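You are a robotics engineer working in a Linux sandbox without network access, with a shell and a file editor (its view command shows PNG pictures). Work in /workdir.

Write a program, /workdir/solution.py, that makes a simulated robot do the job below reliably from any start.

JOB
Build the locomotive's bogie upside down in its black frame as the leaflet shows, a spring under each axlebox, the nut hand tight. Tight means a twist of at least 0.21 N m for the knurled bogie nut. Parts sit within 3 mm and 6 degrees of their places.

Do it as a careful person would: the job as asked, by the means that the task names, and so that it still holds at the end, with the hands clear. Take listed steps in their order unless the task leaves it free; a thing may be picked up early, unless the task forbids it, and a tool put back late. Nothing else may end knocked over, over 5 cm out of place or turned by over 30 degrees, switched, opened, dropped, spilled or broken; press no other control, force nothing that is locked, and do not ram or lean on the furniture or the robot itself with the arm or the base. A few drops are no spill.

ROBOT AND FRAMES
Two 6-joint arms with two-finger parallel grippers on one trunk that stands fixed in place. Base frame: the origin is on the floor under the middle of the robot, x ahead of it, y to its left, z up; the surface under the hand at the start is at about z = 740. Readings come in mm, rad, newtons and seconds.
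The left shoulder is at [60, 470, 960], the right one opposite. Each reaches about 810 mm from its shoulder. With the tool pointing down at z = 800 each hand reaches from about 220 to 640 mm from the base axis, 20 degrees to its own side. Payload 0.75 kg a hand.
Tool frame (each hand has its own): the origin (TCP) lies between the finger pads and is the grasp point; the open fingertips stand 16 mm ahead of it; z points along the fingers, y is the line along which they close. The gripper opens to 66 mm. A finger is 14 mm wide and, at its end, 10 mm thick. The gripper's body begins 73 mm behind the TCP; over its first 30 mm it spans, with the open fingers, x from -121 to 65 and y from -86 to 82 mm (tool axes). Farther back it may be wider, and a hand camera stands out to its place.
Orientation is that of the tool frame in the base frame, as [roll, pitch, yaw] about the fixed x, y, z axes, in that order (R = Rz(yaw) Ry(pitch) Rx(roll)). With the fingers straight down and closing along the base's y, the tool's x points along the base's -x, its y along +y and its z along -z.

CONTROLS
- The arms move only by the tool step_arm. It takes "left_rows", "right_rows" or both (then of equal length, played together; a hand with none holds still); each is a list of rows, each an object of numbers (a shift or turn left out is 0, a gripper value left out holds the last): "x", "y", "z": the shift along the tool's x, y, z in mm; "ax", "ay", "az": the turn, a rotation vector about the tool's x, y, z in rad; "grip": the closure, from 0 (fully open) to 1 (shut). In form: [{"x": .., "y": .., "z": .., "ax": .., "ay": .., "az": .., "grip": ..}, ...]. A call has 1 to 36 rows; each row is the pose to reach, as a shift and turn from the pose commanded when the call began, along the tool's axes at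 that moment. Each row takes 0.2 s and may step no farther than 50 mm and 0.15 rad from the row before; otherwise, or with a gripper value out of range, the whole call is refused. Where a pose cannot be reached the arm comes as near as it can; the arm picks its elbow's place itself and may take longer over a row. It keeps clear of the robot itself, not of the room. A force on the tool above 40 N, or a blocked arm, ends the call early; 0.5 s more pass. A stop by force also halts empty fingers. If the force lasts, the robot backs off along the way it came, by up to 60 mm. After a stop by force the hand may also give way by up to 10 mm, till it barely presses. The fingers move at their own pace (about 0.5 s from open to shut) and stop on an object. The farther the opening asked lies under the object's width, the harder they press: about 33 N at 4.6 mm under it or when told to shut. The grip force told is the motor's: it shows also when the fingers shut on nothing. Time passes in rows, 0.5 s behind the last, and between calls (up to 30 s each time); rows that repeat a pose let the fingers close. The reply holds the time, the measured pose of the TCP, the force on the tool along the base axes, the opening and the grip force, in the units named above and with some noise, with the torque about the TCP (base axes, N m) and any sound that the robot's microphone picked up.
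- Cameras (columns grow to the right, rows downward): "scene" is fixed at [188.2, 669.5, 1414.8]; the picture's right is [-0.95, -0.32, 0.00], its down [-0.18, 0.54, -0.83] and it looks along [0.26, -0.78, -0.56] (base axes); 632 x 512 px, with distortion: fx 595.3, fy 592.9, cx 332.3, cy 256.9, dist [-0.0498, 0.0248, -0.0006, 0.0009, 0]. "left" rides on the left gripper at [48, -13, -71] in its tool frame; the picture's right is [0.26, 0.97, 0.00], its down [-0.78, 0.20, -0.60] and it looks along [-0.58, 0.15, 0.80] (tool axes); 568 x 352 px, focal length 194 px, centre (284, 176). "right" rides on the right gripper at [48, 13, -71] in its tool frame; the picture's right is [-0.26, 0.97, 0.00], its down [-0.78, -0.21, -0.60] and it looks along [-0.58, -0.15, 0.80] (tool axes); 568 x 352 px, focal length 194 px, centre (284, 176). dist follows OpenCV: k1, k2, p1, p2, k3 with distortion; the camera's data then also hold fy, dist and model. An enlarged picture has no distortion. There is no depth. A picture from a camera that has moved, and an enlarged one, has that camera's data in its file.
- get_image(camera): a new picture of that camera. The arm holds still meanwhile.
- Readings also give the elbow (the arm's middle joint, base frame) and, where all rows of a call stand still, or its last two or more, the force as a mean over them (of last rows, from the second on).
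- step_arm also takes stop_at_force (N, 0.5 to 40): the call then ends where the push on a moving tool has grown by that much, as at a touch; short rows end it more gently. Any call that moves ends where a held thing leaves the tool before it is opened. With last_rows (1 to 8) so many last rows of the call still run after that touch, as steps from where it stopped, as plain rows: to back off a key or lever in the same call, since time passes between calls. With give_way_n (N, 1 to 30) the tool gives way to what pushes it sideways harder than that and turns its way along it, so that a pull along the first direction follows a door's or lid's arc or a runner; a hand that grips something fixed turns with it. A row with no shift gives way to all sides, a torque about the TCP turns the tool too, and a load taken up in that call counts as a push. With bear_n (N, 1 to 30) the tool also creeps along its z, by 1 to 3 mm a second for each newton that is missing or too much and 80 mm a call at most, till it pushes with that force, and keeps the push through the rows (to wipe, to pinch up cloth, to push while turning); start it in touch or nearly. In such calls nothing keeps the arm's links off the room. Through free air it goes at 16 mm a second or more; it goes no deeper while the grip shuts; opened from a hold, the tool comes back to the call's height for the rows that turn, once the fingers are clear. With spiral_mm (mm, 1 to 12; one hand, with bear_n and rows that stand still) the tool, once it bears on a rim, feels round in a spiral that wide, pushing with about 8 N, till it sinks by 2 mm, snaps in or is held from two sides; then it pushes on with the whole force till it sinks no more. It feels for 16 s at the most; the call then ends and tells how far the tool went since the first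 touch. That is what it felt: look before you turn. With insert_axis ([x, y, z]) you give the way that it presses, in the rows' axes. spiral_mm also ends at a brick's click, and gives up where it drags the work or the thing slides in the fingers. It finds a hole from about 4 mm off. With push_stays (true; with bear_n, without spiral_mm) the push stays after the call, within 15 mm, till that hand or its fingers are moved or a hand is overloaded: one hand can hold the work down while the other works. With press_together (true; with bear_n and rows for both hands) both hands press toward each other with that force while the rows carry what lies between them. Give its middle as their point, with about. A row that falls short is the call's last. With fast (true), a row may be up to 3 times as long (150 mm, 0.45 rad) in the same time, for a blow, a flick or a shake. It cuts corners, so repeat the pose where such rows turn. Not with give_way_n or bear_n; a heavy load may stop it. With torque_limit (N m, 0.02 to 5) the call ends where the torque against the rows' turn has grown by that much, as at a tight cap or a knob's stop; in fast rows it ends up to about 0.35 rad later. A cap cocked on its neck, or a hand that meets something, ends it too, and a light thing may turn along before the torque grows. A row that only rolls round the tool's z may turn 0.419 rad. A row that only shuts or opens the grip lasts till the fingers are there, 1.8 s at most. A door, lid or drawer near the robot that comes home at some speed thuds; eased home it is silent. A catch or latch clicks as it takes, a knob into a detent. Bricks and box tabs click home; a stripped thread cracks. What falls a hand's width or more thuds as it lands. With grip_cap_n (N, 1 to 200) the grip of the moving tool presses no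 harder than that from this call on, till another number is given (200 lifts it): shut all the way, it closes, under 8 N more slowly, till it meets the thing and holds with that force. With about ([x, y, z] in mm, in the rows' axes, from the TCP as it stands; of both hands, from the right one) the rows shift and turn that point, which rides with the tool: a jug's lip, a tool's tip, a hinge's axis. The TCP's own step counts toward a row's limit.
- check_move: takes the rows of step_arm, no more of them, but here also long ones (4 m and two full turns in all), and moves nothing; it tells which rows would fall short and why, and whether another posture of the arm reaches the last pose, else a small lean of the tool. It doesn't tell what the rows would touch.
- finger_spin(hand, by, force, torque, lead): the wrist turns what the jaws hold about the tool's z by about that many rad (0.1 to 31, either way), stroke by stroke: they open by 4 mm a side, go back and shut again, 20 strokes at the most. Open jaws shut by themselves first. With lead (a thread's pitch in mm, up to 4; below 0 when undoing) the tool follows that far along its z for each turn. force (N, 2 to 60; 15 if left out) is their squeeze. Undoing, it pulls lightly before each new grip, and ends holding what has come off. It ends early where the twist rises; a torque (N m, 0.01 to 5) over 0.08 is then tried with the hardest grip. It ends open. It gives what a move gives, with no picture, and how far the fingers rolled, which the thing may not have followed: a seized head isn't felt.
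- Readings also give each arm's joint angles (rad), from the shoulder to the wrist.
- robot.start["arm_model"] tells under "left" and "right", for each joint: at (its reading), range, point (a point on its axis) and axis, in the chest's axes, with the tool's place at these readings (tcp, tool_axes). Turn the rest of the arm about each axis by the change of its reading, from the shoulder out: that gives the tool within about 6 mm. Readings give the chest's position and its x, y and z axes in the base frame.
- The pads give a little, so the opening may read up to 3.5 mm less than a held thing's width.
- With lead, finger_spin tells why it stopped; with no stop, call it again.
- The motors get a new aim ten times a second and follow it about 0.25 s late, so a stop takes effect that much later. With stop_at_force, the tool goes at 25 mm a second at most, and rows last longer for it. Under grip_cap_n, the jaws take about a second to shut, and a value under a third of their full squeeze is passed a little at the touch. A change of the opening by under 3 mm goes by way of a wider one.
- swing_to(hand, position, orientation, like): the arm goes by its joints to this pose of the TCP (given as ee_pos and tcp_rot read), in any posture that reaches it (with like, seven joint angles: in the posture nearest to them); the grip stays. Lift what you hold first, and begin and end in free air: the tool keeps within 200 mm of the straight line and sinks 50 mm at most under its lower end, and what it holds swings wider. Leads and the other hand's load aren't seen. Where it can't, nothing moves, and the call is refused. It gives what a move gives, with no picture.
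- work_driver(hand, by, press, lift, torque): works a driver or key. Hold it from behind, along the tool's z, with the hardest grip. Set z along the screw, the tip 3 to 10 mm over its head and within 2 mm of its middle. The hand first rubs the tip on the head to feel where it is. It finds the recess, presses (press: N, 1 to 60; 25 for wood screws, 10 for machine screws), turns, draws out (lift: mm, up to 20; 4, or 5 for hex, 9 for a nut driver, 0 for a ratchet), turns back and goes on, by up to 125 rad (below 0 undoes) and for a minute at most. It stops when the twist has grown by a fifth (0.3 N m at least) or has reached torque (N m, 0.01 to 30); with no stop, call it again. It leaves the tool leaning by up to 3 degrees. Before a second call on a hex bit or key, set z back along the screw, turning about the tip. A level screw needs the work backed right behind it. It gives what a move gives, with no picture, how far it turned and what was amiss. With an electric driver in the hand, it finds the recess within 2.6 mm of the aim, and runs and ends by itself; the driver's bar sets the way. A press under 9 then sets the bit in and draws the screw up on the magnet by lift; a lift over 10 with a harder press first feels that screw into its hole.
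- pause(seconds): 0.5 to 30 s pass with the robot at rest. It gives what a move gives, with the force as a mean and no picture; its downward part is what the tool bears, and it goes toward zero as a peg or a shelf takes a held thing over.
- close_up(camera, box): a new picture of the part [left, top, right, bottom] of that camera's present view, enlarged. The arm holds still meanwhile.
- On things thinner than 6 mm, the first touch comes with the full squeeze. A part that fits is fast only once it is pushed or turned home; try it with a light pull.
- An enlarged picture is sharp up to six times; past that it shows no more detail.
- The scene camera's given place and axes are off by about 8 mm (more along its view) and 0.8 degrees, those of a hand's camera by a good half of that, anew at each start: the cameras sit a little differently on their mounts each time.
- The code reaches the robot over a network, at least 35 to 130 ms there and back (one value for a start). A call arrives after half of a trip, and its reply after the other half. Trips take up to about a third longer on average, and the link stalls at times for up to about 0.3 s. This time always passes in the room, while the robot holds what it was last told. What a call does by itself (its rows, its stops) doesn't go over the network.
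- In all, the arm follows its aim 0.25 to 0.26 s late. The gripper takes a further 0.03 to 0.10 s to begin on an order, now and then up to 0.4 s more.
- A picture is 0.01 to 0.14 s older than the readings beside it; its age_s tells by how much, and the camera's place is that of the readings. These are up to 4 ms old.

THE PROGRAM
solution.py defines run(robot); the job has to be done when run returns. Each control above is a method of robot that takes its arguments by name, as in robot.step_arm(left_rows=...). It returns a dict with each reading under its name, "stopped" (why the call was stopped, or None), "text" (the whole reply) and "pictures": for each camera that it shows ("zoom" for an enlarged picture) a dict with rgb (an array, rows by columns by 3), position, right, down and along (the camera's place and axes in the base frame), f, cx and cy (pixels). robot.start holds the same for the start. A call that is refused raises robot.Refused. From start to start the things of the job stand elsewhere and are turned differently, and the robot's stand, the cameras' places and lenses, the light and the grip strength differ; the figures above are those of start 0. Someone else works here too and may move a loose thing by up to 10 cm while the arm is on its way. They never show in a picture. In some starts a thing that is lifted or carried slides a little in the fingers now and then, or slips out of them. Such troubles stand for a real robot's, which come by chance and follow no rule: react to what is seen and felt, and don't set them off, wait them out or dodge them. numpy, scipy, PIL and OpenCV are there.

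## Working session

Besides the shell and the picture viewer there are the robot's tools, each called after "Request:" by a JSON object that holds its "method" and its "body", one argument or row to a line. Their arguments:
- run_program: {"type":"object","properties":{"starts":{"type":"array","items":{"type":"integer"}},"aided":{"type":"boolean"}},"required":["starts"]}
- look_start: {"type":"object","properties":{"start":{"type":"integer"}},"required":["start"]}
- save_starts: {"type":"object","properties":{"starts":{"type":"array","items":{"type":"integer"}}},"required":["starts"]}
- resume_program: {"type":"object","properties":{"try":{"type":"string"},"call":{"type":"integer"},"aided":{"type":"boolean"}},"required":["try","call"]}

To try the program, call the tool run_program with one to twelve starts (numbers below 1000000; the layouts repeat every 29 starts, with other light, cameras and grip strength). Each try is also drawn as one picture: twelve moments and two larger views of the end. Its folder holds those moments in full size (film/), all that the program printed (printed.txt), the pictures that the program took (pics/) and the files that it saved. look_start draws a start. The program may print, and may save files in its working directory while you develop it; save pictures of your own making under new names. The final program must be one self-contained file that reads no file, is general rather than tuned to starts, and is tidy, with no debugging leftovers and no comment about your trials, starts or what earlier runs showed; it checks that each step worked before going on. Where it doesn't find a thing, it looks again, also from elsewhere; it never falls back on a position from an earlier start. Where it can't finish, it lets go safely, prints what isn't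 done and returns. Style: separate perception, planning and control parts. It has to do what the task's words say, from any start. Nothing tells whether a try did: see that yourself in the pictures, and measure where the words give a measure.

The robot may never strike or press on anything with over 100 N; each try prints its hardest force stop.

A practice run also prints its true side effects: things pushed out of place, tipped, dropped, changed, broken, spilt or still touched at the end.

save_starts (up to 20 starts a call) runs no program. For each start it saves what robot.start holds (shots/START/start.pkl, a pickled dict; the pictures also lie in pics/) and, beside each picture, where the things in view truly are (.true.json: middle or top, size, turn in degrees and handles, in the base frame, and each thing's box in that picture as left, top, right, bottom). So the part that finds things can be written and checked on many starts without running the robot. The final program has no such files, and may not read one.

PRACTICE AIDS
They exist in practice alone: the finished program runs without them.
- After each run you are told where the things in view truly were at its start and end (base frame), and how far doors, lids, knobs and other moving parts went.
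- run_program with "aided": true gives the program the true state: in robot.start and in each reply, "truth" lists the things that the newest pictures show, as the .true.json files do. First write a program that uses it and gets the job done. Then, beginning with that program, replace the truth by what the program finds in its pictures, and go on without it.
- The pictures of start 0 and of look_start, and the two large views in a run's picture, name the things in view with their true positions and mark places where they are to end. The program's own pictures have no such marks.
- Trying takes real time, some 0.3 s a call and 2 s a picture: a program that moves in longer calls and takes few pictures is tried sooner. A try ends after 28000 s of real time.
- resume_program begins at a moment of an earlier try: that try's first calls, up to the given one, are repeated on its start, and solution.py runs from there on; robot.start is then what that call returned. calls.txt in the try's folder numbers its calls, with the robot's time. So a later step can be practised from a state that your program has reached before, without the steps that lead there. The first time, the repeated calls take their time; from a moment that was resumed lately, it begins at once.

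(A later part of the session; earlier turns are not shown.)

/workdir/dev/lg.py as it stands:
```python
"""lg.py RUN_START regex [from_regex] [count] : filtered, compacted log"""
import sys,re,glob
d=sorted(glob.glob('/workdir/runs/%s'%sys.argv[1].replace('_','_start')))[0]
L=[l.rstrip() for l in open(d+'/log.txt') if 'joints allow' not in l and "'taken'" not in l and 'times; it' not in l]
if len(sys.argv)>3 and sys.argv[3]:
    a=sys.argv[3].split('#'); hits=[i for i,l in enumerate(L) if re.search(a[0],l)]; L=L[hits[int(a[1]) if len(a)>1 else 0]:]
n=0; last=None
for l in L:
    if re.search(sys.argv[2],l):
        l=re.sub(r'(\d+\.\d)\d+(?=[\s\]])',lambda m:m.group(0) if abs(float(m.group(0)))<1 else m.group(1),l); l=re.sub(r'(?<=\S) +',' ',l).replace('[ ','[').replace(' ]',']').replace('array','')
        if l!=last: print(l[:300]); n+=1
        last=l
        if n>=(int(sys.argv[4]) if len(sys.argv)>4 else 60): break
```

```bash
cd /workdir && cat src/h_eyes.py
```

```text
# ======================================================================================
# Control: getting to know the hands and the table
# ======================================================================================

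def varied(arm, tools, count):
    """So many of the poses, as unlike in their joints as can be, in an order that is quick to visit."""
    joints = arm.chain.joints(np.array(tools)) * vec(2, 3, 2, 2, 2, 0.8)
    chosen = [int(np.argmin(np.linalg.norm(joints - np.median(joints, 0), axis=1)))]
    while len(chosen) < min(count, len(tools)):
        chosen.append(int(np.linalg.norm(joints[:, None] - joints[chosen], axis=2).min(1).argmax()))
    return [tools[index] for index in sorted(chosen, key=lambda index: joints[index, 5])]


def parking(arm):
    return pose((320, arm.chain.shoulder[1], 1020), pointing())


TRAVEL_OF_RIM = vec(1, 1, 1, 100, 100, 100)
VIEWING_LEANS = [(0, 0)] + [(lean, aside) for lean in (12, 24, 36, 46) for aside in (-60, -30, 0, 30, 60)] + [
    (12, aside) for aside in (120, 180, 240)]


class Bench:
    """The two arms and what they know of the table."""

    def __init__(self, robot):
        self.robot = robot
        self.left, self.right = Arm(robot, "left"), Arm(robot, "right")
        self.calibration = Calibration([self.left, self.right])
        self.overviews, self.stock, self.move = [], None, None

    def soar(self, arm, goal):
        """Go to a pose high above everything on the table."""
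        arm.follow(arm.chain.sweep(arm.tool, goal), BRISK)

    def park(self, arm):
        if self.stock:
            self.cross(arm, parking(arm))
        else:
            self.soar(arm, parking(arm))

    def find_board(self, arm):
        side = np.sign(arm.chain.shoulder[1])
        for x, y, z, yaw, lean in ((330, 70, 1040, 0, 15), (330, 180, 1080, -35, 25), (380, 20, 1000, -20, 0)):
            self.soar(arm, pose((x, side * y, z), pointing(side * rad(yaw), rad(lean), side * rad(yaw))))
            view = arm.look()
            guess = spot_board(view)
            fit = fit_board(view, guess.pose, rough=True)
            log("board", arm.side, guess.score, fit.score, fit.count, fit.pose[:3, 3])  # DEV
            if guess.score > 0.3 and fit.score > 0.5 and fit.count > 170:
                return view, fit
        raise Trouble("the parts board was not found")

    def calibrate(self, arm):
        """Look at the board from many postures, and at the fingertips."""
        calibration = self.calibration
        view, fit = self.find_board(arm)
        calibration.add(arm, view, fit, "board")
        calibration.solve()
        centre = flat_pose(*calibration.things["board"])[:3, 3]
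        tools = [arm.facing(centre, pointing(rad(yaw), rad(lean), arm.chain.bearing(centre) + rad(aside)), distance)
                 for yaw in range(0, 360, 30) for lean in (0, 15, 30, 42) for aside in (-35, 0, 35)
                 for distance in (270, 340)]
        tools = [tool for tool in tools if arm.chain.slack(tool) > 0.03 and tool[2, 3] > TABLE + 165
                 and 290 < tool[0, 3] < centre[0] + 40 and abs(arm.chain.joints(tool)[5]) < 2.3]
        seen_fingers = False
        for index, tool in enumerate(varied(arm, tools, 8)):
            self.soar(arm, tool)
            view = arm.look()
            self.overviews.append((arm, view))
            fit = fit_board(view, flat_pose(*calibration.things["board"]), rough=True)
            log("  view", fit.score, fit.count, view.joints)  # DEV
            if fit.score > 0.5 and fit.count > 120:
                calibration.add(arm, view, fit, "board")
            if index > 1 and not seen_fingers:
                views = [arm.look(apply(arm.tool, (PAD_X, side * 36, 12)), 4) for side in (1, -1)]
                fit = fit_fingers(views)
                log("  fingers", fit.score)  # DEV
                seen_fingers = fit.score > 0.8
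                if seen_fingers:
                    calibration.add(arm, views[0], fit)
            misfits = calibration.solve()
        log(misfits, calibration.values * np.r_[[57.3] * 6, 1, 1, 1, [57.3] * 3], calibration.things)  # DEV

    def get_to_know(self):
        """Calibrate both arms, map the table and find the parts."""
        for arm, other in ((self.left, self.right), (self.right, self.left)):
            self.park(other)
            self.overviews.append((other, other.look()))
            self.calibrate(arm)
        for arm, view in self.overviews:
            arm.orient(view)
        views, self.overviews = [view for _, view in reversed(self.overviews)], []
        board = flat_pose(*self.calibration.things["board"])
        stock = self.stock = Stock(Ground(board, views))
        for view in views:
            stock.add_large(view.screened([]), views)
        stock.ground = Ground(board, views, stock.parts)
        self.search(stock.missing, None)
        stock.ground = Ground(board, views, stock.parts)

    # ---- getting about ----

    def cross(self, arm, goal):
        """Take the hand, and what it holds, over everything to the goal; after a stop, higher and more slowly."""
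        move = self.move if self.move and self.move.arm is arm else None
        room = self.stock.room(move and move.part)
        load = move and apply(inverse(move.grasp), move.part.kind.shape.vertices)
        for stops in range(5):
            try:
                way = room.route(arm.chain, arm.tool, goal, arm.gap, load, 25 * stops)
                if move and (arm.stalls_on(way) or stops and overload(arm.read, arm.load) > -0.6):
                    for stage in room.hoisting(arm.chain, arm.tool, arm.gap, load, arm.load):
                        arm.follow(stage, CARRYING / 2 / (1 + stops / 2), trust=0)
                        log("  hoist", arm.tool[:3, 3], arm.read, overload(arm.read, arm.load), arm.reply[arm.side + "_force"])  # DEV
                    way = room.route(arm.chain, arm.tool, goal, arm.gap, load, 25 * stops)
                return arm.follow(way, (CARRYING if move else BRISK) / (1 + stops))
            except Stopped:
                pass
            finally:
                if move:
                    self.feel_hold(move)
        raise Trouble("the arm was stopped on its way")

    def feel_hold(self, move):
        """Note where the carried part now is, provided that the fingers still hold it."""
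        move.part.pose = move.arm.tool @ inverse(move.grasp)
        if not move.is_held():
            raise Trouble(f"the {move.part.kind.name} has left the fingers")

    def travel(self, arm, goal):
        """Cross to the goal when the other hand has made way."""
        other = self.left if arm is self.right else self.right
        if norm(other.tool[:3, 3] - parking(other)[:3, 3]) > 30:
            self.park(other)
        self.cross(arm, goal)

    def viewpoint(self, arm, target, distance, without=None, shunned=(), upright=0.0):
        """A tool pose with a steep, free view of the target, if any, and not from the shunned places."""
        room, outward = self.stock.room(without, self.move and self.move.part), arm.chain.bearing(target)
        tools = np.array([arm.facing(target, pointing(rad(yaw), rad(lean), outward + rad(aside)), distance)
                          for yaw in range(0, 360, 20) for lean, aside in VIEWING_LEANS])
        costs = posture_cost(arm.chain, tools)
        tools, costs = tools[np.isfinite(costs)], costs[np.isfinite(costs)]
        if not len(tools):
            return None
        cameras = tools @ arm.mount
        sights = unit(cameras[:, :3, 3] - target)
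        rays = (target + circle(4, 4))[:, None, None] + sights[:, None] * np.arange(6, 150, 3)[:, None]
        costs = 0.1 * costs + np.arccos(sights[:, 2]) + 2 * (rays[..., 2] < at(room.tops, rays)).any(2).mean(0)
        costs += upright * np.abs(cameras[:, 0, 0]) + 0.1 * np.abs(arm.chain.joints(tools) - arm.read).max(1)
        for eye in shunned:
            costs += np.maximum(1 - np.linalg.norm(sights - unit(eye - target), axis=1) / 0.45, 0)
        costs += np.where(room.lack(tools, arm.gap) < 0, 0, np.inf)
        return tools[costs.argmin()] if np.isfinite(costs.min()) else None

    def face(self, arms, target, distance, **wishes):
        """Bring the first of the arms that can see the target to where it does."""
        for arm, farther in itertools.product(arms, (0, 50, 110)):
            tool = self.viewpoint(arm, target, distance + farther, **wishes)
            if tool is not None:
                self.travel(arm, tool)
                return arm
        return None

    def arms_for(self, point):
        return sorted((self.left, self.right), key=lambda arm: norm(point - arm.chain.shoulder) + 90 * (arm is self.left))

    # ---- searching ----

    def sight_frame(self, arm, *zoomed):
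        """Look at the frame from where the hand is; tells whether it is there."""
        view = arm.look()
        fit = self.stock.refit_frame([view, *zoomed])
        log("  frame", fit.score, fit.count, difference(fit.pose, self.stock.frame.pose) * np.r_[1, 1, 1, 57, 57, 57], "z", fit.pose[2, 3])  # DEV
        note_fit(view, FRAME, fit)  # DEV
        seen = fit.score > SURE[FRAME] - 0.12 and fit.count > 120
        if seen:
            self.stock.move_frame(fit.pose)
        return seen

    def sight_board(self, arm):
        """Look whether the board has been shifted."""
        board = self.stock.ground.board
        if self.face([arm], board[:3, 3], 330):
            fit = self.stock.refit_board(arm.look())
            log("  board", fit.score, fit.count, difference(fit.pose, board) * np.r_[1, 1, 1, 57, 57, 57])  # DEV
            if fit.score > 0.5 and fit.count > 120 and norm(difference(fit.pose, board) * TRAVEL_OF_RIM) > 2.5:
                self.stock.move_board(flat_pose(*fit.pose[:2, 3], yaw_of(fit.pose)))

    def examine(self, arm, view):
        """Enlarge the spots on the table where the arm's present view may show a missing small part."""
        stock = self.stock
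        for kind in stock.missing():
            for spot in stock.spots(kind, view) if kind in SMALL else ():
                if kind in stock.missing():
                    fit = recognise(kind, arm.look(spot + corners((-25, -25, 0), (25, 25, 0))), spot, stock.ground, stock.bodies())
                    log("  spot", kind.name, spot, fit.score, fit.pose[:3, 3])  # DEV
                    note_fit(STATE["view"], kind, fit)  # DEV
                    stock.note(kind, fit)

    def scan(self, arms, target, distance, shunned):
        """Look over a stretch of the table for the parts that are missing."""
        arm = self.face(arms, target, distance, shunned=shunned, upright=0.5)
        if arm:
            if arm.gap > 25:
                arm.open_to(14)
            if set(self.stock.missing()) & set(LARGE):
                self.stock.add_large(arm.look())
            view = arm.look(target + distance / 330 * corners((-95, -140, 0), (95, 140, 0)))
            shunned.append(view.eye)
            self.examine(arm, view)

    def clear_up_doubts(self):
        """Look from near by at the spots that may be missing parts."""
        stock, checked = self.stock, []
        doubts, stock.doubts = sorted(stock.doubts, key=lambda doubt: -doubt.margin), []
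        for doubt in doubts:
            known = [part.middle for part in stock.parts + [other for other in checked if other.kind is doubt.kind]]
            if doubt.kind in stock.missing() and all(norm(doubt.middle - point) > 11 for point in known) and len(checked) < 6:
                checked.append(doubt)
                arm = self.face(self.arms_for(doubt.middle), doubt.middle, 170)
                if arm:
                    fit = stock.refit(doubt, arm.look(doubt.surroundings))
                    log("  doubt", doubt.kind.name, doubt.middle, doubt.score, fit.score)  # DEV
                    note_fit(STATE["view"], doubt.kind, fit)  # DEV
                    stock.note(doubt.kind, fit)
        stock.doubts = []

    def look_round(self, low, high, distance, sides, shunned):
        """Views from several sides of a box in the frame's axes, made to agree on the frame's place."""
        frame, arm, views = self.stock.frame, self.right, []
        for _ in range(sides):
            if self.stock.missing() and self.face([arm], apply(frame.pose, (low + high) / 2), distance, shunned=shunned):
                arm.open_to(14)
                self.sight_frame(arm)
                view = arm.look(apply(frame.pose, corners(low, high)))
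                views.append((view, frame.pose))
                shunned.append(view.eye)
                self.examine(arm, view)
        return [view.moved(frame.pose @ inverse(then)) for view, then in views]

    def search_bogie(self, shunned):
        """Look at the bogie for missing parts that have fallen onto it, and more closely where small ones may be."""
        stock = self.stock
        views = self.look_round(vec(-105, -55, 15), vec(105, 55, 35), 290, 3, shunned)
        checkpoint(self, "hunt")  # DEV
        for kind in stock.missing() if len(views) > 1 else ():
            for spot in [apply(inverse(stock.frame.pose), spot) for spot in Hunt(kind, views, stock).spots()]:
                reach, near = kind.shape.radius + 12, views
                if kind in SMALL and kind in stock.missing():
                    near = self.look_round(spot - reach, spot + reach, 160, 2, [])
                if kind in stock.missing() and len(near) > 1:
                    part = Part(kind, Hunt(kind, near, stock).best_near(apply(stock.frame.pose, spot)))
                    log("  ASTRAY", kind.name, [view.n for view in near], part.score, apply(inverse(stock.frame.pose), part.middle), np.degrees(kind.rest_of(part.pose)[2]), truth_near(part, self))  # DEV
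                    if part.score > FOUND_ASTRAY[kind] and all(norm(other.middle - part.middle) > 8 for other in stock.of(kind)):
                        stock.parts.append(part)

    def search(self, wanted, near):
        """Scan about the point, if one is given, then the whole table twice, and the bogie in between, while wanted() holds."""
        board = self.stock.ground.board
        rounds = [[(apply(board, (x * way, y, 5)), 330) for y, way in rows for x in columns] for rows, columns in (
            (((-50, 1), (-290, -1), (190, 1)), (-130, 0, 130)), (((250, -1), (70, 1), (-170, -1), (-390, 1)), (-170, -60, 60, 160)))]
        if near is not None:
            near = vec(*near[:2], TABLE + 5)
            rounds = [[(near, 300)], [(near + shift, 330) for shift in circle(1, 4) * (110, 130, 0)]] + [
                sorted(stations, key=lambda station: norm(station[0] - near)) for stations in rounds]
        shunned, round_bogie = [], []
        for index, stations in enumerate(rounds):
            earlier = list(shunned)
            for target, distance in stations:
                if wanted():
                    seen_from = list(earlier) * (index > 0)
                    self.scan(self.arms_for(target), target, distance, seen_from)
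                    shunned += seen_from[-1:]
            self.clear_up_doubts()
            if wanted() and self.stock.of(FRAME) and (index or near is not None and norm(near - self.stock.frame.middle) < 220):
                self.search_bogie(round_bogie)
        log("stock", [(part.kind.name, part.middle, round(part.score, 2)) for part in self.stock.loose()], [k.name for k in self.stock.missing()])  # DEV
```

```bash
cd /workdir && cat src/i_job.py
```

```text
# ======================================================================================
# Control: the job
# ======================================================================================

STROKE, MOST_ATTEMPTS = 2.6, 18
RUNNING_TWIST, HARD_TWIST, PROOF_TWIST = 0.18, 0.38, (0.22, 0.26)
SEATED = {SPRING: 0.4, AXLEBOX: 0.42, WHEEL_SET: 0.45, KEEP_PLATE: 0.55, WASHER: 0.6, NUT: 0.6}
MOST_TILT = {SPRING: 6.0, AXLEBOX: 6.0, WHEEL_SET: 1.3, KEEP_PLATE: 3.0, WASHER: 6.0}
FEELING_ROUND = [(0, 0), (0, 0), (1.5, 0), (-1.5, 0), (0, 1.5), (0, -1.5)]


class Job(Bench):
    """Builds the bogie step by step, looking before and after each."""

    def __init__(self, robot):
        super().__init__(robot)
        self.seats, self.planner = seats_in_order(), None

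    def empty_seats(self):
        return [seat for seat in self.seats if not seat.part]

    def build(self):
        """Work on the first empty seat till none is left, or till one has taken too many attempts."""
        if not self.planner:
            self.get_to_know()
            self.planner = Planner(self.stock, self.left, self.right)
        upset = False
        while self.empty_seats():
            seat = self.empty_seats()[0]
            if not seat.attempts: checkpoint(self)  # DEV
            seat.attempts += 1
            if seat.attempts > MOST_ATTEMPTS:
                raise Trouble(f"the {seat.kind.name} could not be fitted")
            try:
                if upset:
                    self.recover()
                upset = False
                self.work_on(seat)
            except Trouble as trouble:
                log("TROUBLE", trouble)  # DEV
                if seat.attempts < 6: checkpoint(self, "trouble")  # DEV
                upset = True

    def work_on(self, seat):
        """Make one move that brings a part to the seat or nearer to it."""
        move = self.choose(seat)
        if not move:
            log("DEAD END", seat.kind.name)  # DEV
            seat.attempts += MOST_ATTEMPTS // 3
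            self.stock.parts = [part for part in self.stock.parts if part.seat or part.kind is not seat.kind]
            return
        log("PLAN", move.part.kind.name, move.arm.side, "seat" if move.seat else "table", "askew" * move.askew, move.start[:3, 3], move.goal[:3, 3], "cost %.2f" % move.cost, "lean", np.degrees(lean_of(np.array([move.pick, move.goal @ move.grasp]))), move.width, move.opening, move.release, inverse(move.grasp)[:3, 3], "t", move.arm.reply["time_s"], "cpu", cpu())  # DEV
        if move.part.kind in (FRAME, PARTS_BOARD):
            return self.drag(move)
        if move.part.seat:
            log("UNDO")  # DEV
            move.part.seat.part = move.part.seat = None
        astray = self.stock.in_frame(move.part)
        if move.seat and seat.kind in LARGE and not self.preview(move):
            return
        try:
            if not self.pick_up(move):
                return
            if move.seat:
                self.insert(move)
            else:
                self.put_down(move)
        except Stopped:
            self.planner.mishaps.append(move.goal @ move.grasp if self.move else move.pick)
            raise
        if astray and move.part.kind is WHEEL_SET:
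            for under in self.stock.of(AXLEBOX):
                if under.seat and norm((under.middle - move.start[:3, 3])[:2]) < 75:
                    self.inspect(self.right, under, under.seat)

    def choose(self, seat):
        """The next move for the seat, or None; what is needed for it and not known is searched for."""
        stock = self.stock
        if FRAME in stock.missing() or not any(part.kind is seat.kind for part in stock.loose()):
            self.search(lambda: {FRAME, seat.kind} & set(stock.missing()), None)
        return None if FRAME in stock.missing() else self.planner.next_move(seat)

    # ---- taking ----

    def lose(self, part):
        """Forget the part's place, and search for it from there."""
        log("LOST", part.kind.name, part.middle)  # DEV
        self.stock.parts.remove(part)
        self.search(lambda: part.kind in self.stock.missing(), part.middle)

    def sight(self, arm, part):
        """Look at the part from where the hand is; tells whether it is there."""
        view = arm.look(part.surroundings)
        fit = self.stock.refit(part, view)
        log("  sight", fit.score, fit.flat, fit.pose[:3, 3], fit.pose[:3, 3] - part.middle, truth_near(part, self))  # DEV
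        note_fit(view, part.kind, fit)  # DEV
        change = difference(aligned(part.kind, fit.pose, part.pose), part.pose)
        unmoved = norm(change[:3]) < 4 and norm(change[3:]) < rad(10) and not part.misses
        seen = fit.score > SURE[part.kind] - 0.07 or unmoved and fit.score > SEATED[part.kind]
        if seen:
            part.pose = fit.pose
        return seen

    def take_hold(self, move):
        """Go down on the part and close the fingers; tells whether they hold it, and backs off if not."""
        arm = move.arm
        arm.open_to(move.opening)
        arm.follow([arm.chain.within_reach(tool) for tool in
                    line(arm.tool, backed(move.pick, APPROACH)) + line(backed(move.pick, APPROACH), backed(move.pick, 9))])
        above = arm.ease(move.pick[:3, 3], aside=0.9, stride=5.0)
        if above < 5:
            arm.open_to(0)
        log("  grip", above, arm.gap, move.width, difference(arm.tool, move.pick) * np.r_[1, 1, 1, 57, 57, 57])  # DEV
        if above < 5 and move.is_held():
            return True
        self.planner.mishaps.append(move.pick)
        arm.open_to(move.opening)
        arm.go_straight(backed(arm.tool, APPROACH))
        return False

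    def drag(self, move):
        """Draw the frame or the board a little aside, and see where it has come to lie."""
        arm, kind, shift = move.arm, move.part.kind, (move.goal - move.start)[:3, 3]
        arm.open_to(move.opening + 12)
        self.travel(arm, arm.chain.within_reach(hover_over(kind, move.pick)))
        if kind is FRAME and not self.sight_frame(arm):
            return self.find_frame(arm)
        move.start = move.part.pose
        if not self.take_hold(move):
            return
        held_at = arm.tool
        try:
            arm.go_straight(shifted(held_at, shift), GENTLE / 2, trust=0)
            arm.go_straight(shifted(held_at, shift), GENTLE / 2, trust=0)
        finally:
            made = (arm.tool - held_at)[:3, 3] * (1, 1, 0)
            log("  DRAGGED", kind.name, shift, made)  # DEV
            self.planner.dragged[kind] = self.planner.dragged[kind] + made
            self.stock.relocate(kind, shifted(move.start, made))
            arm.lose_aim()
            arm.go_straight(arm.tool, trust=0)
            arm.open_to(move.opening)
        arm.go_straight(raised(backed(arm.tool, APPROACH), 24), 50)
        if kind is FRAME:
            self.find_frame(arm)
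        else:
            self.sight_board(arm)

    def pick_up(self, move):
        """Take the part as planned; tells whether that could be done."""
        arm, part, kind = move.arm, move.part, move.part.kind
        arm.open_to(min(OPENING, move.opening + 12))
        self.travel(arm, arm.chain.within_reach(hover_over(kind, move.pick)))
        if not self.sight(arm, part):
            if not (self.face([arm], part.middle, 170, without=part) and self.sight(arm, part)):
                self.lose(part)
                return False
            self.travel(arm, arm.chain.within_reach(hover_over(kind, move.pick)))
        if not self.planner.adapt(move):
            return False
        if not self.take_hold(move):
            part.misses += 1
            if self.stock.ground.beyond_board(part.middle) < 30:
                self.sight_board(arm)
            if part.misses == 3:
                self.lose(part)
            return False
        off = inverse(move.start) @ arm.tool
        move.grasp = shifted(move.grasp, (off[:3, 3] - move.grasp[:3, 3]) @ move.grasp[:3, [0, 2]] @ move.grasp[:3, [0, 2]].T)
        self.move = move
        arm.bear(kind.weight)
        if kind in LARGE:
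            arm.heave(10)
        else:
            arm.go_straight(raised(arm.tool, 12), 40)
        return True

    def check_hold(self, move):
        """Look at the part in the hand and note how it is held."""
        arm, part = move.arm, move.part
        self.feel_hold(move)
        view = arm.look(part.box)
        fit = fit_held(part.kind, view, move.grasp)
        log("  held", fit.score, fit.count, difference(inverse(view.tool) @ fit.pose, inverse(move.grasp)) * np.r_[1, 1, 1, 57, 57, 57], truth_held(part, self, view, fit))  # DEV
        note_fit(view, part.kind, fit)  # DEV
        if fit.score > 0.4:
            part.pose, move.grasp = fit.pose, inverse(fit.pose) @ view.tool
        return view

    def let_go(self, move):
        arm = move.arm
        arm.bear(0.0)
        move.part.pose, self.move = arm.tool @ inverse(move.grasp), None
        arm.open_to(move.release)

    def put_down(self, move):
        arm, part = move.arm, move.part
        self.travel(arm, raised(move.goal @ move.grasp, 25))
        if not move.askew:
            self.check_hold(move)
        goal = move.goal @ move.grasp
        goal = raised(goal, max(0.0, 0.8 - self.stock.room().height(goal[None], move.release)[0]))
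        arm.go_straight(raised(goal, 9))
        arm.ease(goal[:3, 3], aside=3.0, above=0.7, stride=4.5)
        self.let_go(move)
        part.pose, part.misses = levelled(part.kind, part.pose), 0
        part.pose = raised(part.pose, -self.stock.ground.float_of(*part.body))
        arm.go_straight(raised(backed(arm.tool, 10), 14), 50)

    # ---- fitting ----

    def find_frame(self, arm):
        """Look for the frame from higher up, and then from other sides."""
        stock, eyes = self.stock, []
        self.travel(arm, arm.chain.within_reach(raised(arm.tool, TABLE + 240 - arm.tool[2, 3])))
        for _ in range(4):
            view = arm.look()
            fit = stock.refit_frame([view])
            if fit.score < SURE[FRAME]:
                fit = stock.hunt_frame(view)
            log("  hunt", fit.score, fit.count, difference(fit.pose, stock.frame.pose) * np.r_[1, 1, 1, 57, 57, 57])  # DEV
            note_fit(view, FRAME, fit)  # DEV
            if fit.score > SURE[FRAME] and fit.count > 300:
                return stock.move_frame(fit.pose)
            eyes.append(view.eye)
            self.face([arm], stock.frame.middle, 330, shunned=eyes)
        raise Trouble("the frame was not found")

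    def preview(self, move):
        """Measure the frame from where a large part, which may hide it, is to be held.

        Tells whether the move still suits the frame.
        """
        arm, before = move.arm, self.stock.frame.pose
        arm.open_to(move.width)
        self.travel(arm, arm.chain.within_reach(raised(move.goal @ move.grasp, move.seat.clear + 9)))
        if not self.sight_frame(arm):
            self.find_frame(arm)
            return False
        move.goal = self.stock.frame.pose @ inverse(before) @ move.goal
        return norm(difference(self.stock.frame.pose, before) * TRAVEL_OF_RIM) < 15

    def follow_frame(self, move, *zoomed):
        """Look for the frame under the held part; tells whether it was seen without leaving the place.

        What shows past the keep plate, and at times past a wheel, only serves to confirm the preview.
        """
        arm, kind, frame = move.arm, move.part.kind, self.stock.frame
        if kind is not KEEP_PLATE and self.sight_frame(arm, *zoomed):
            return True
        if kind in SMALL:
            self.find_frame(arm)
            return False
        fit = self.stock.fit_bogie(frame.pose, [arm.look()], (7, 5, 3, 2))
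        log("  frame?", fit.score, fit.count, difference(fit.pose, frame.pose) * np.r_[1, 1, 1, 57, 57, 57])  # DEV
        if fit.count > 60 and (fit.score < 0.38 or norm(difference(fit.pose, frame.pose)[:2]) > 6):
            self.planner.mishaps.append(move.goal @ move.grasp)
            raise Trouble("the frame does not show where it was")
        return True

    def reach_frame(self, move):
        """Bring the part high over its seat; if the frame or the hold has changed much, plan the placing anew."""
        arm, stock, before, grasp = move.arm, self.stock, self.stock.frame.pose, move.grasp
        in_frame = inverse(before) @ move.goal
        self.travel(arm, arm.chain.within_reach(raised(move.goal @ move.grasp, move.seat.clear + 34 - move.seat.drop)))
        self.check_hold(move)
        self.follow_frame(move)
        slip = difference(inverse(move.grasp), inverse(grasp))
        if norm(difference(stock.frame.pose, before) * TRAVEL_OF_RIM) > 15 or norm(slip[:3]) > 2.5 or norm(slip[3:]) > rad(4):
            anew = self.planner.into_frame(move.part, move.start, move.seat, held=move)
            log("  anew", anew and anew.cost)  # DEV
            if not anew:
                raise Trouble(f"the {move.part.kind.name} needs another grasp")
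            in_frame, move.release = inverse(stock.frame.pose) @ anew.goal, anew.release
        return raised(in_frame, -move.seat.drop)

    def line_up(self, move, in_frame):
        """Hold the part over its seat, by the pictures; returns the tool's pose with the part seated."""
        arm, seat = move.arm, move.seat
        for _ in range(5):
            hover = arm.chain.within_reach(raised(self.stock.frame.pose @ in_frame @ move.grasp, seat.clear + 9))
            if norm(difference(hover, arm.tool)[:2]) > 12:
                self.travel(arm, hover)
            else:
                arm.go_straight(hover)
            if self.follow_frame(move, self.check_hold(move)):
                goal = self.stock.frame.pose @ in_frame @ move.grasp
                off = difference(arm.tool, raised(goal, seat.clear + 9))
                if norm(off[:2]) < 4.5 and -4 < off[2] < 10 and norm(off[3:]) < rad(1.8):
                    return goal
        raise Trouble(f"the {move.part.kind.name} could not be lined up")

    def lower(self, arm, goal, seat):
        """Take the part down till it is to be let go, or till something bars the way."""
        point = goal[:3, 3]
        if arm.tool[2, 3] - point[2] > seat.entry + 16:
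            arm.go_straight(raised(goal, seat.entry + 11), 40)
        arm.ease(point + (seat.entry + 3) * EZ, aside=0.5, above=1.5)
        height = max(seat.entry - 5.5, seat.drop)
        if arm.ease(point + height * EZ, aside=2.0, above=1.2, stride=4.5) > 2.5:
            return
        while height > seat.drop + 8:
            height -= 7
            arm.go_straight(raised(goal, height), GENTLE, trust=0.2)
            if arm.tool[2, 3] - point[2] > height + 4.5:
                return
        arm.ease(point + (seat.drop + 0.3) * EZ, aside=2.5, stride=4.5)

    def insert(self, move):
        arm, part, seat = move.arm, move.part, move.seat
        in_frame = self.reach_frame(move)
        chaos(self, move)  # DEV
        for x, y in FEELING_ROUND:
            goal = shifted(self.line_up(move, in_frame), self.stock.frame.pose[:3, :3] @ (x, y, 0))
            self.lower(arm, goal, seat)
            if arm.tool[2, 3] - goal[2, 3] < seat.guided:
                log("  down", arm.tool[2, 3] - goal[2, 3])  # DEV
                break
            log("  BARRED", arm.tool[2, 3] - goal[2, 3])  # DEV
            arm.go_straight(raised(arm.tool, goal[2, 3] + seat.clear + 9 - arm.tool[2, 3]), 40)
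        else:
            raise Trouble(f"the {part.kind.name} does not go in")
        if part.kind is NUT:
            checkpoint(self, "nut")  # DEV
            self.screw_on(move)
        self.let_go(move)
        arm.go_straight(raised(arm.tool, seat.clear + 12), 50)
        if part.kind is not NUT:
            self.inspect(arm, part, seat)

    def press_home(self, wheel_set):
        """Press on the axle, in case an axlebox under it has stuck in its slot."""
        arm, tool = self.right, self.planner.pressing(wheel_set)
        if tool is not None:
            arm.open_to(0)
            self.travel(arm, raised(tool, 35))
            arm.go_straight(raised(tool, 16), 40)
            above = arm.ease(tool[:3, 3] - 2 * EZ, aside=1.5)
            log("  PRESSED", above, arm.reply["right_force"])  # DEV
            arm.go_straight(raised(tool, 35), 40)
            arm.open_to(45)

    def inspect(self, arm, part, seat):
        """Look, from three sides if need be, whether the part sits in its seat; if not, it stays loose."""
        stock, eyes, fits = self.stock, [], []
        seat.part = part.seat = None
        arm.open_to(45)
        for look in range(4 if part.kind is WHEEL_SET else 3):
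            part.pose = stock.frame.pose @ seat.pose
            if part.kind is WHEEL_SET and look == 1 and fits and fits[0].score > 0.3:
                self.press_home(part)
                eyes, fits = [], []
            self.face([arm], part.middle, 150 if part.kind in SMALL else 200, without=part, shunned=eyes)
            if not self.sight_frame(arm):
                self.find_frame(arm)
                continue
            part.pose = stock.frame.pose @ seat.pose
            view = arm.look(part.box)
            fit = stock.fit_seated(part, view)
            off = difference(fit.pose, part.pose)
            log("  SEATED", part.kind.name, fit.score, fit.count, off * np.r_[1, 1, 1, 57, 57, 57], truth_near(part, self))  # DEV
            note_fit(view, part.kind, fit)  # DEV
            in_place = norm(off[:2]) < 3 and abs(off[2]) < 3.5 and abs(off[5]) < rad(6 if part.kind in SMALL else 3.5)
            if fit.score > SEATED[part.kind] and in_place and norm(off[3:5]) < rad(MOST_TILT[part.kind]):
                seat.part, part.seat = part, seat
                return
            eyes.append(view.eye)
            fits.append(fit)
        log("  UNSEATED")  # DEV
        best = max(fits, key=lambda fit: fit.score, default=None)
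        if best and best.score > SEATED[part.kind]:
            part.pose = best.pose
        else:
            self.lose(part)

    # ---- the nut ----

    def twist(self, arm, angle, step, limit):
        """Turn the wrist on; tells whether the twist rose to the limit."""
        try:
            arm.roll(angle, step, torque_limit=limit)
        except Stopped as stop:
            log("  stroke STOP", "torque" in str(stop), limit, arm.read[5], arm.reply[arm.side + "_torque"], arm.gap)  # DEV
            return "torque" in str(stop)
        log("  stroke", limit, arm.read[5], arm.reply[arm.side + "_torque"], arm.gap, arm.reply[arm.side + "_grip_force"])  # DEV
        return False

    def grip_anew(self, move):
        """Open, turn the wrist back, and close on the nut where it now shows; tells whether that is far down."""
        arm, nut = move.arm, move.part
        for _ in range(4):
            try:
                arm.open_to(max(move.release, move.width + 7))
                arm.roll(-STROKE - arm.read[5])
                fit = self.stock.fit_seated(nut, arm.look(nut.box))
                log("  nut", fit.score, fit.pose[:3, 3] - nut.middle, apply(inverse(self.stock.frame.pose), fit.pose[:3, 3]), truth_near(nut, self), nut_turn())  # DEV
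                if fit.score > SEATED[NUT]:
                    nut.pose = pose(fit.pose[:3, 3], nut.pose[:3, :3])
                arm.ease(nut.middle + norm(move.grasp[:3, 3]) * EZ, aside=0.6, above=1.2)
                arm.open_to(0)
            except Stopped:
                continue
            if move.is_held():
                return nut.middle[2] - self.stock.frame.middle[2] < move.seat.position[2] + 3
        self.stock.parts.remove(nut)
        raise Trouble("the nut is not on its stud")

    def screw_on(self, move):
        """Run the nut down with strokes of the wrist, pull it tight, and prove that with a new grip.

        From here on the nut is not a thing to be carried: it would take the whole bogie along.
        """
        arm, nut, seat = move.arm, move.part, move.seat
        proof = float(np.clip(0.0135 * arm.reply[arm.side + "_grip_force"], *PROOF_TWIST))
        self.feel_hold(move)
        self.move, move.grasp = None, pose(move.grasp[2, 3] * EZ, move.grasp[:3, :3])
        self.grip_anew(move)
        for stroke in range(20):
            met = self.twist(arm, STROKE - arm.read[5], 0.25, RUNNING_TWIST)
            if self.grip_anew(move) and met or stroke > 11:
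                self.twist(arm, 1.05, 0.03, HARD_TWIST)
                if self.grip_anew(move) and self.twist(arm, 0.6, 0.03, proof):
                    seat.part, nut.seat = nut, seat
                    measure_tightness(self, move)  # DEV
                    return
                self.grip_anew(move)
        seat.attempts = MOST_ATTEMPTS
        raise Trouble("the nut does not get tight")

    # ---- when things go wrong ----

    def free_hands(self):
        """Put down what is held, and draw back from the table; returns the part that has left the fingers, if any."""
        move = self.move
        if move and move.is_held():
            move.arm.go_straight(raised(move.arm.tool, 25), 40)
            self.move = self.planner.setting_aside(move)
            return self.put_down(self.move)
        for arm in (self.left, self.right):
            arm.bear(0.0)
            if arm.tool[2, 3] < TABLE + 150:
                arm.open_to(arm.gap + 8)
                arm.go_straight(raised(backed(arm.tool, 10), 20), 50)
        self.move = None
        return move and move.part

    def recover(self):
        lost = self.free_hands()
        if lost:
            self.lose(lost)

    def withdraw(self):
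        """Leave the work with empty hands, and take them well away from it."""
        for _ in range(4):
            try:
                self.free_hands()
                for arm in (self.right, self.left):
                    self.park(arm)
                return
            except Trouble as trouble:
                print("While withdrawing:", trouble)


def run(robot):
    job = Job(robot)
    try:
        job.build()
        print("The bogie is built and its nut is tight.")
    except (Trouble, robot.Refused) as trouble:
        print(f"Not done: {trouble}. Still to be fitted:", ", ".join(seat.kind.name for seat in job.empty_seats()))
        log("END", trouble)  # DEV
    finally:
        job.withdraw()
        log("FINISHED t", job.right.reply["time_s"], "cpu", cpu())  # DEV
```

```bash
cd /workdir && python3 dev/lg.py 053_17 '.' 'PLAN axlebox right table \[483' 24 | cut -c1-250; sed -n '/^31[0-6]/p' runs/053_start17/calls.txt | cut -c1-300
```

```text
310 523.5 s step_arm
311 524.5 s step_arm
312 525.5 s step_arm
313 526.9 s step_arm
314 534.0 s step_arm
315 535.2 s step_arm
316 536.4 s step_armTraceback (most recent call last):
  File "/workdir/dev/lg.py", line 6, in <module>
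    a=sys.argv[3].split('#'); hits=[i for i,l in enumerate(L) if re.search(a[0],l)]; L=L[hits[int(a[1]) if len(a)>1 else 0]:]
                                                                                         ~~~~^^^^^^^^^^^^^^^^^^^^^^^^^^^^^^
IndexError: list index out of range
```

```bash
cd /workdir && grep -n -A16 'PLAN axlebox right table \[ *483' runs/053_start17/log.txt | cut -c1-300; ls runs/053_start17 | head -40; head -30 runs/053_start17/calls.txt | tail -3
```

```text
calls.txt
film
film.png
fits.pks
job_0088.pk
job_0122.pk
job_0155.pk
job_0208.pk
job_0284.pk
job_0318trouble.pk
job_0324trouble.pk
job_0330trouble.pk
job_0336trouble.pk
lags.pks
log.txt
pics
printed.txt
solution.py
views00.pks
views01.pks
28 66.3 s get_image
29 71.6 s step_arm
30 71.7 s get_image
```

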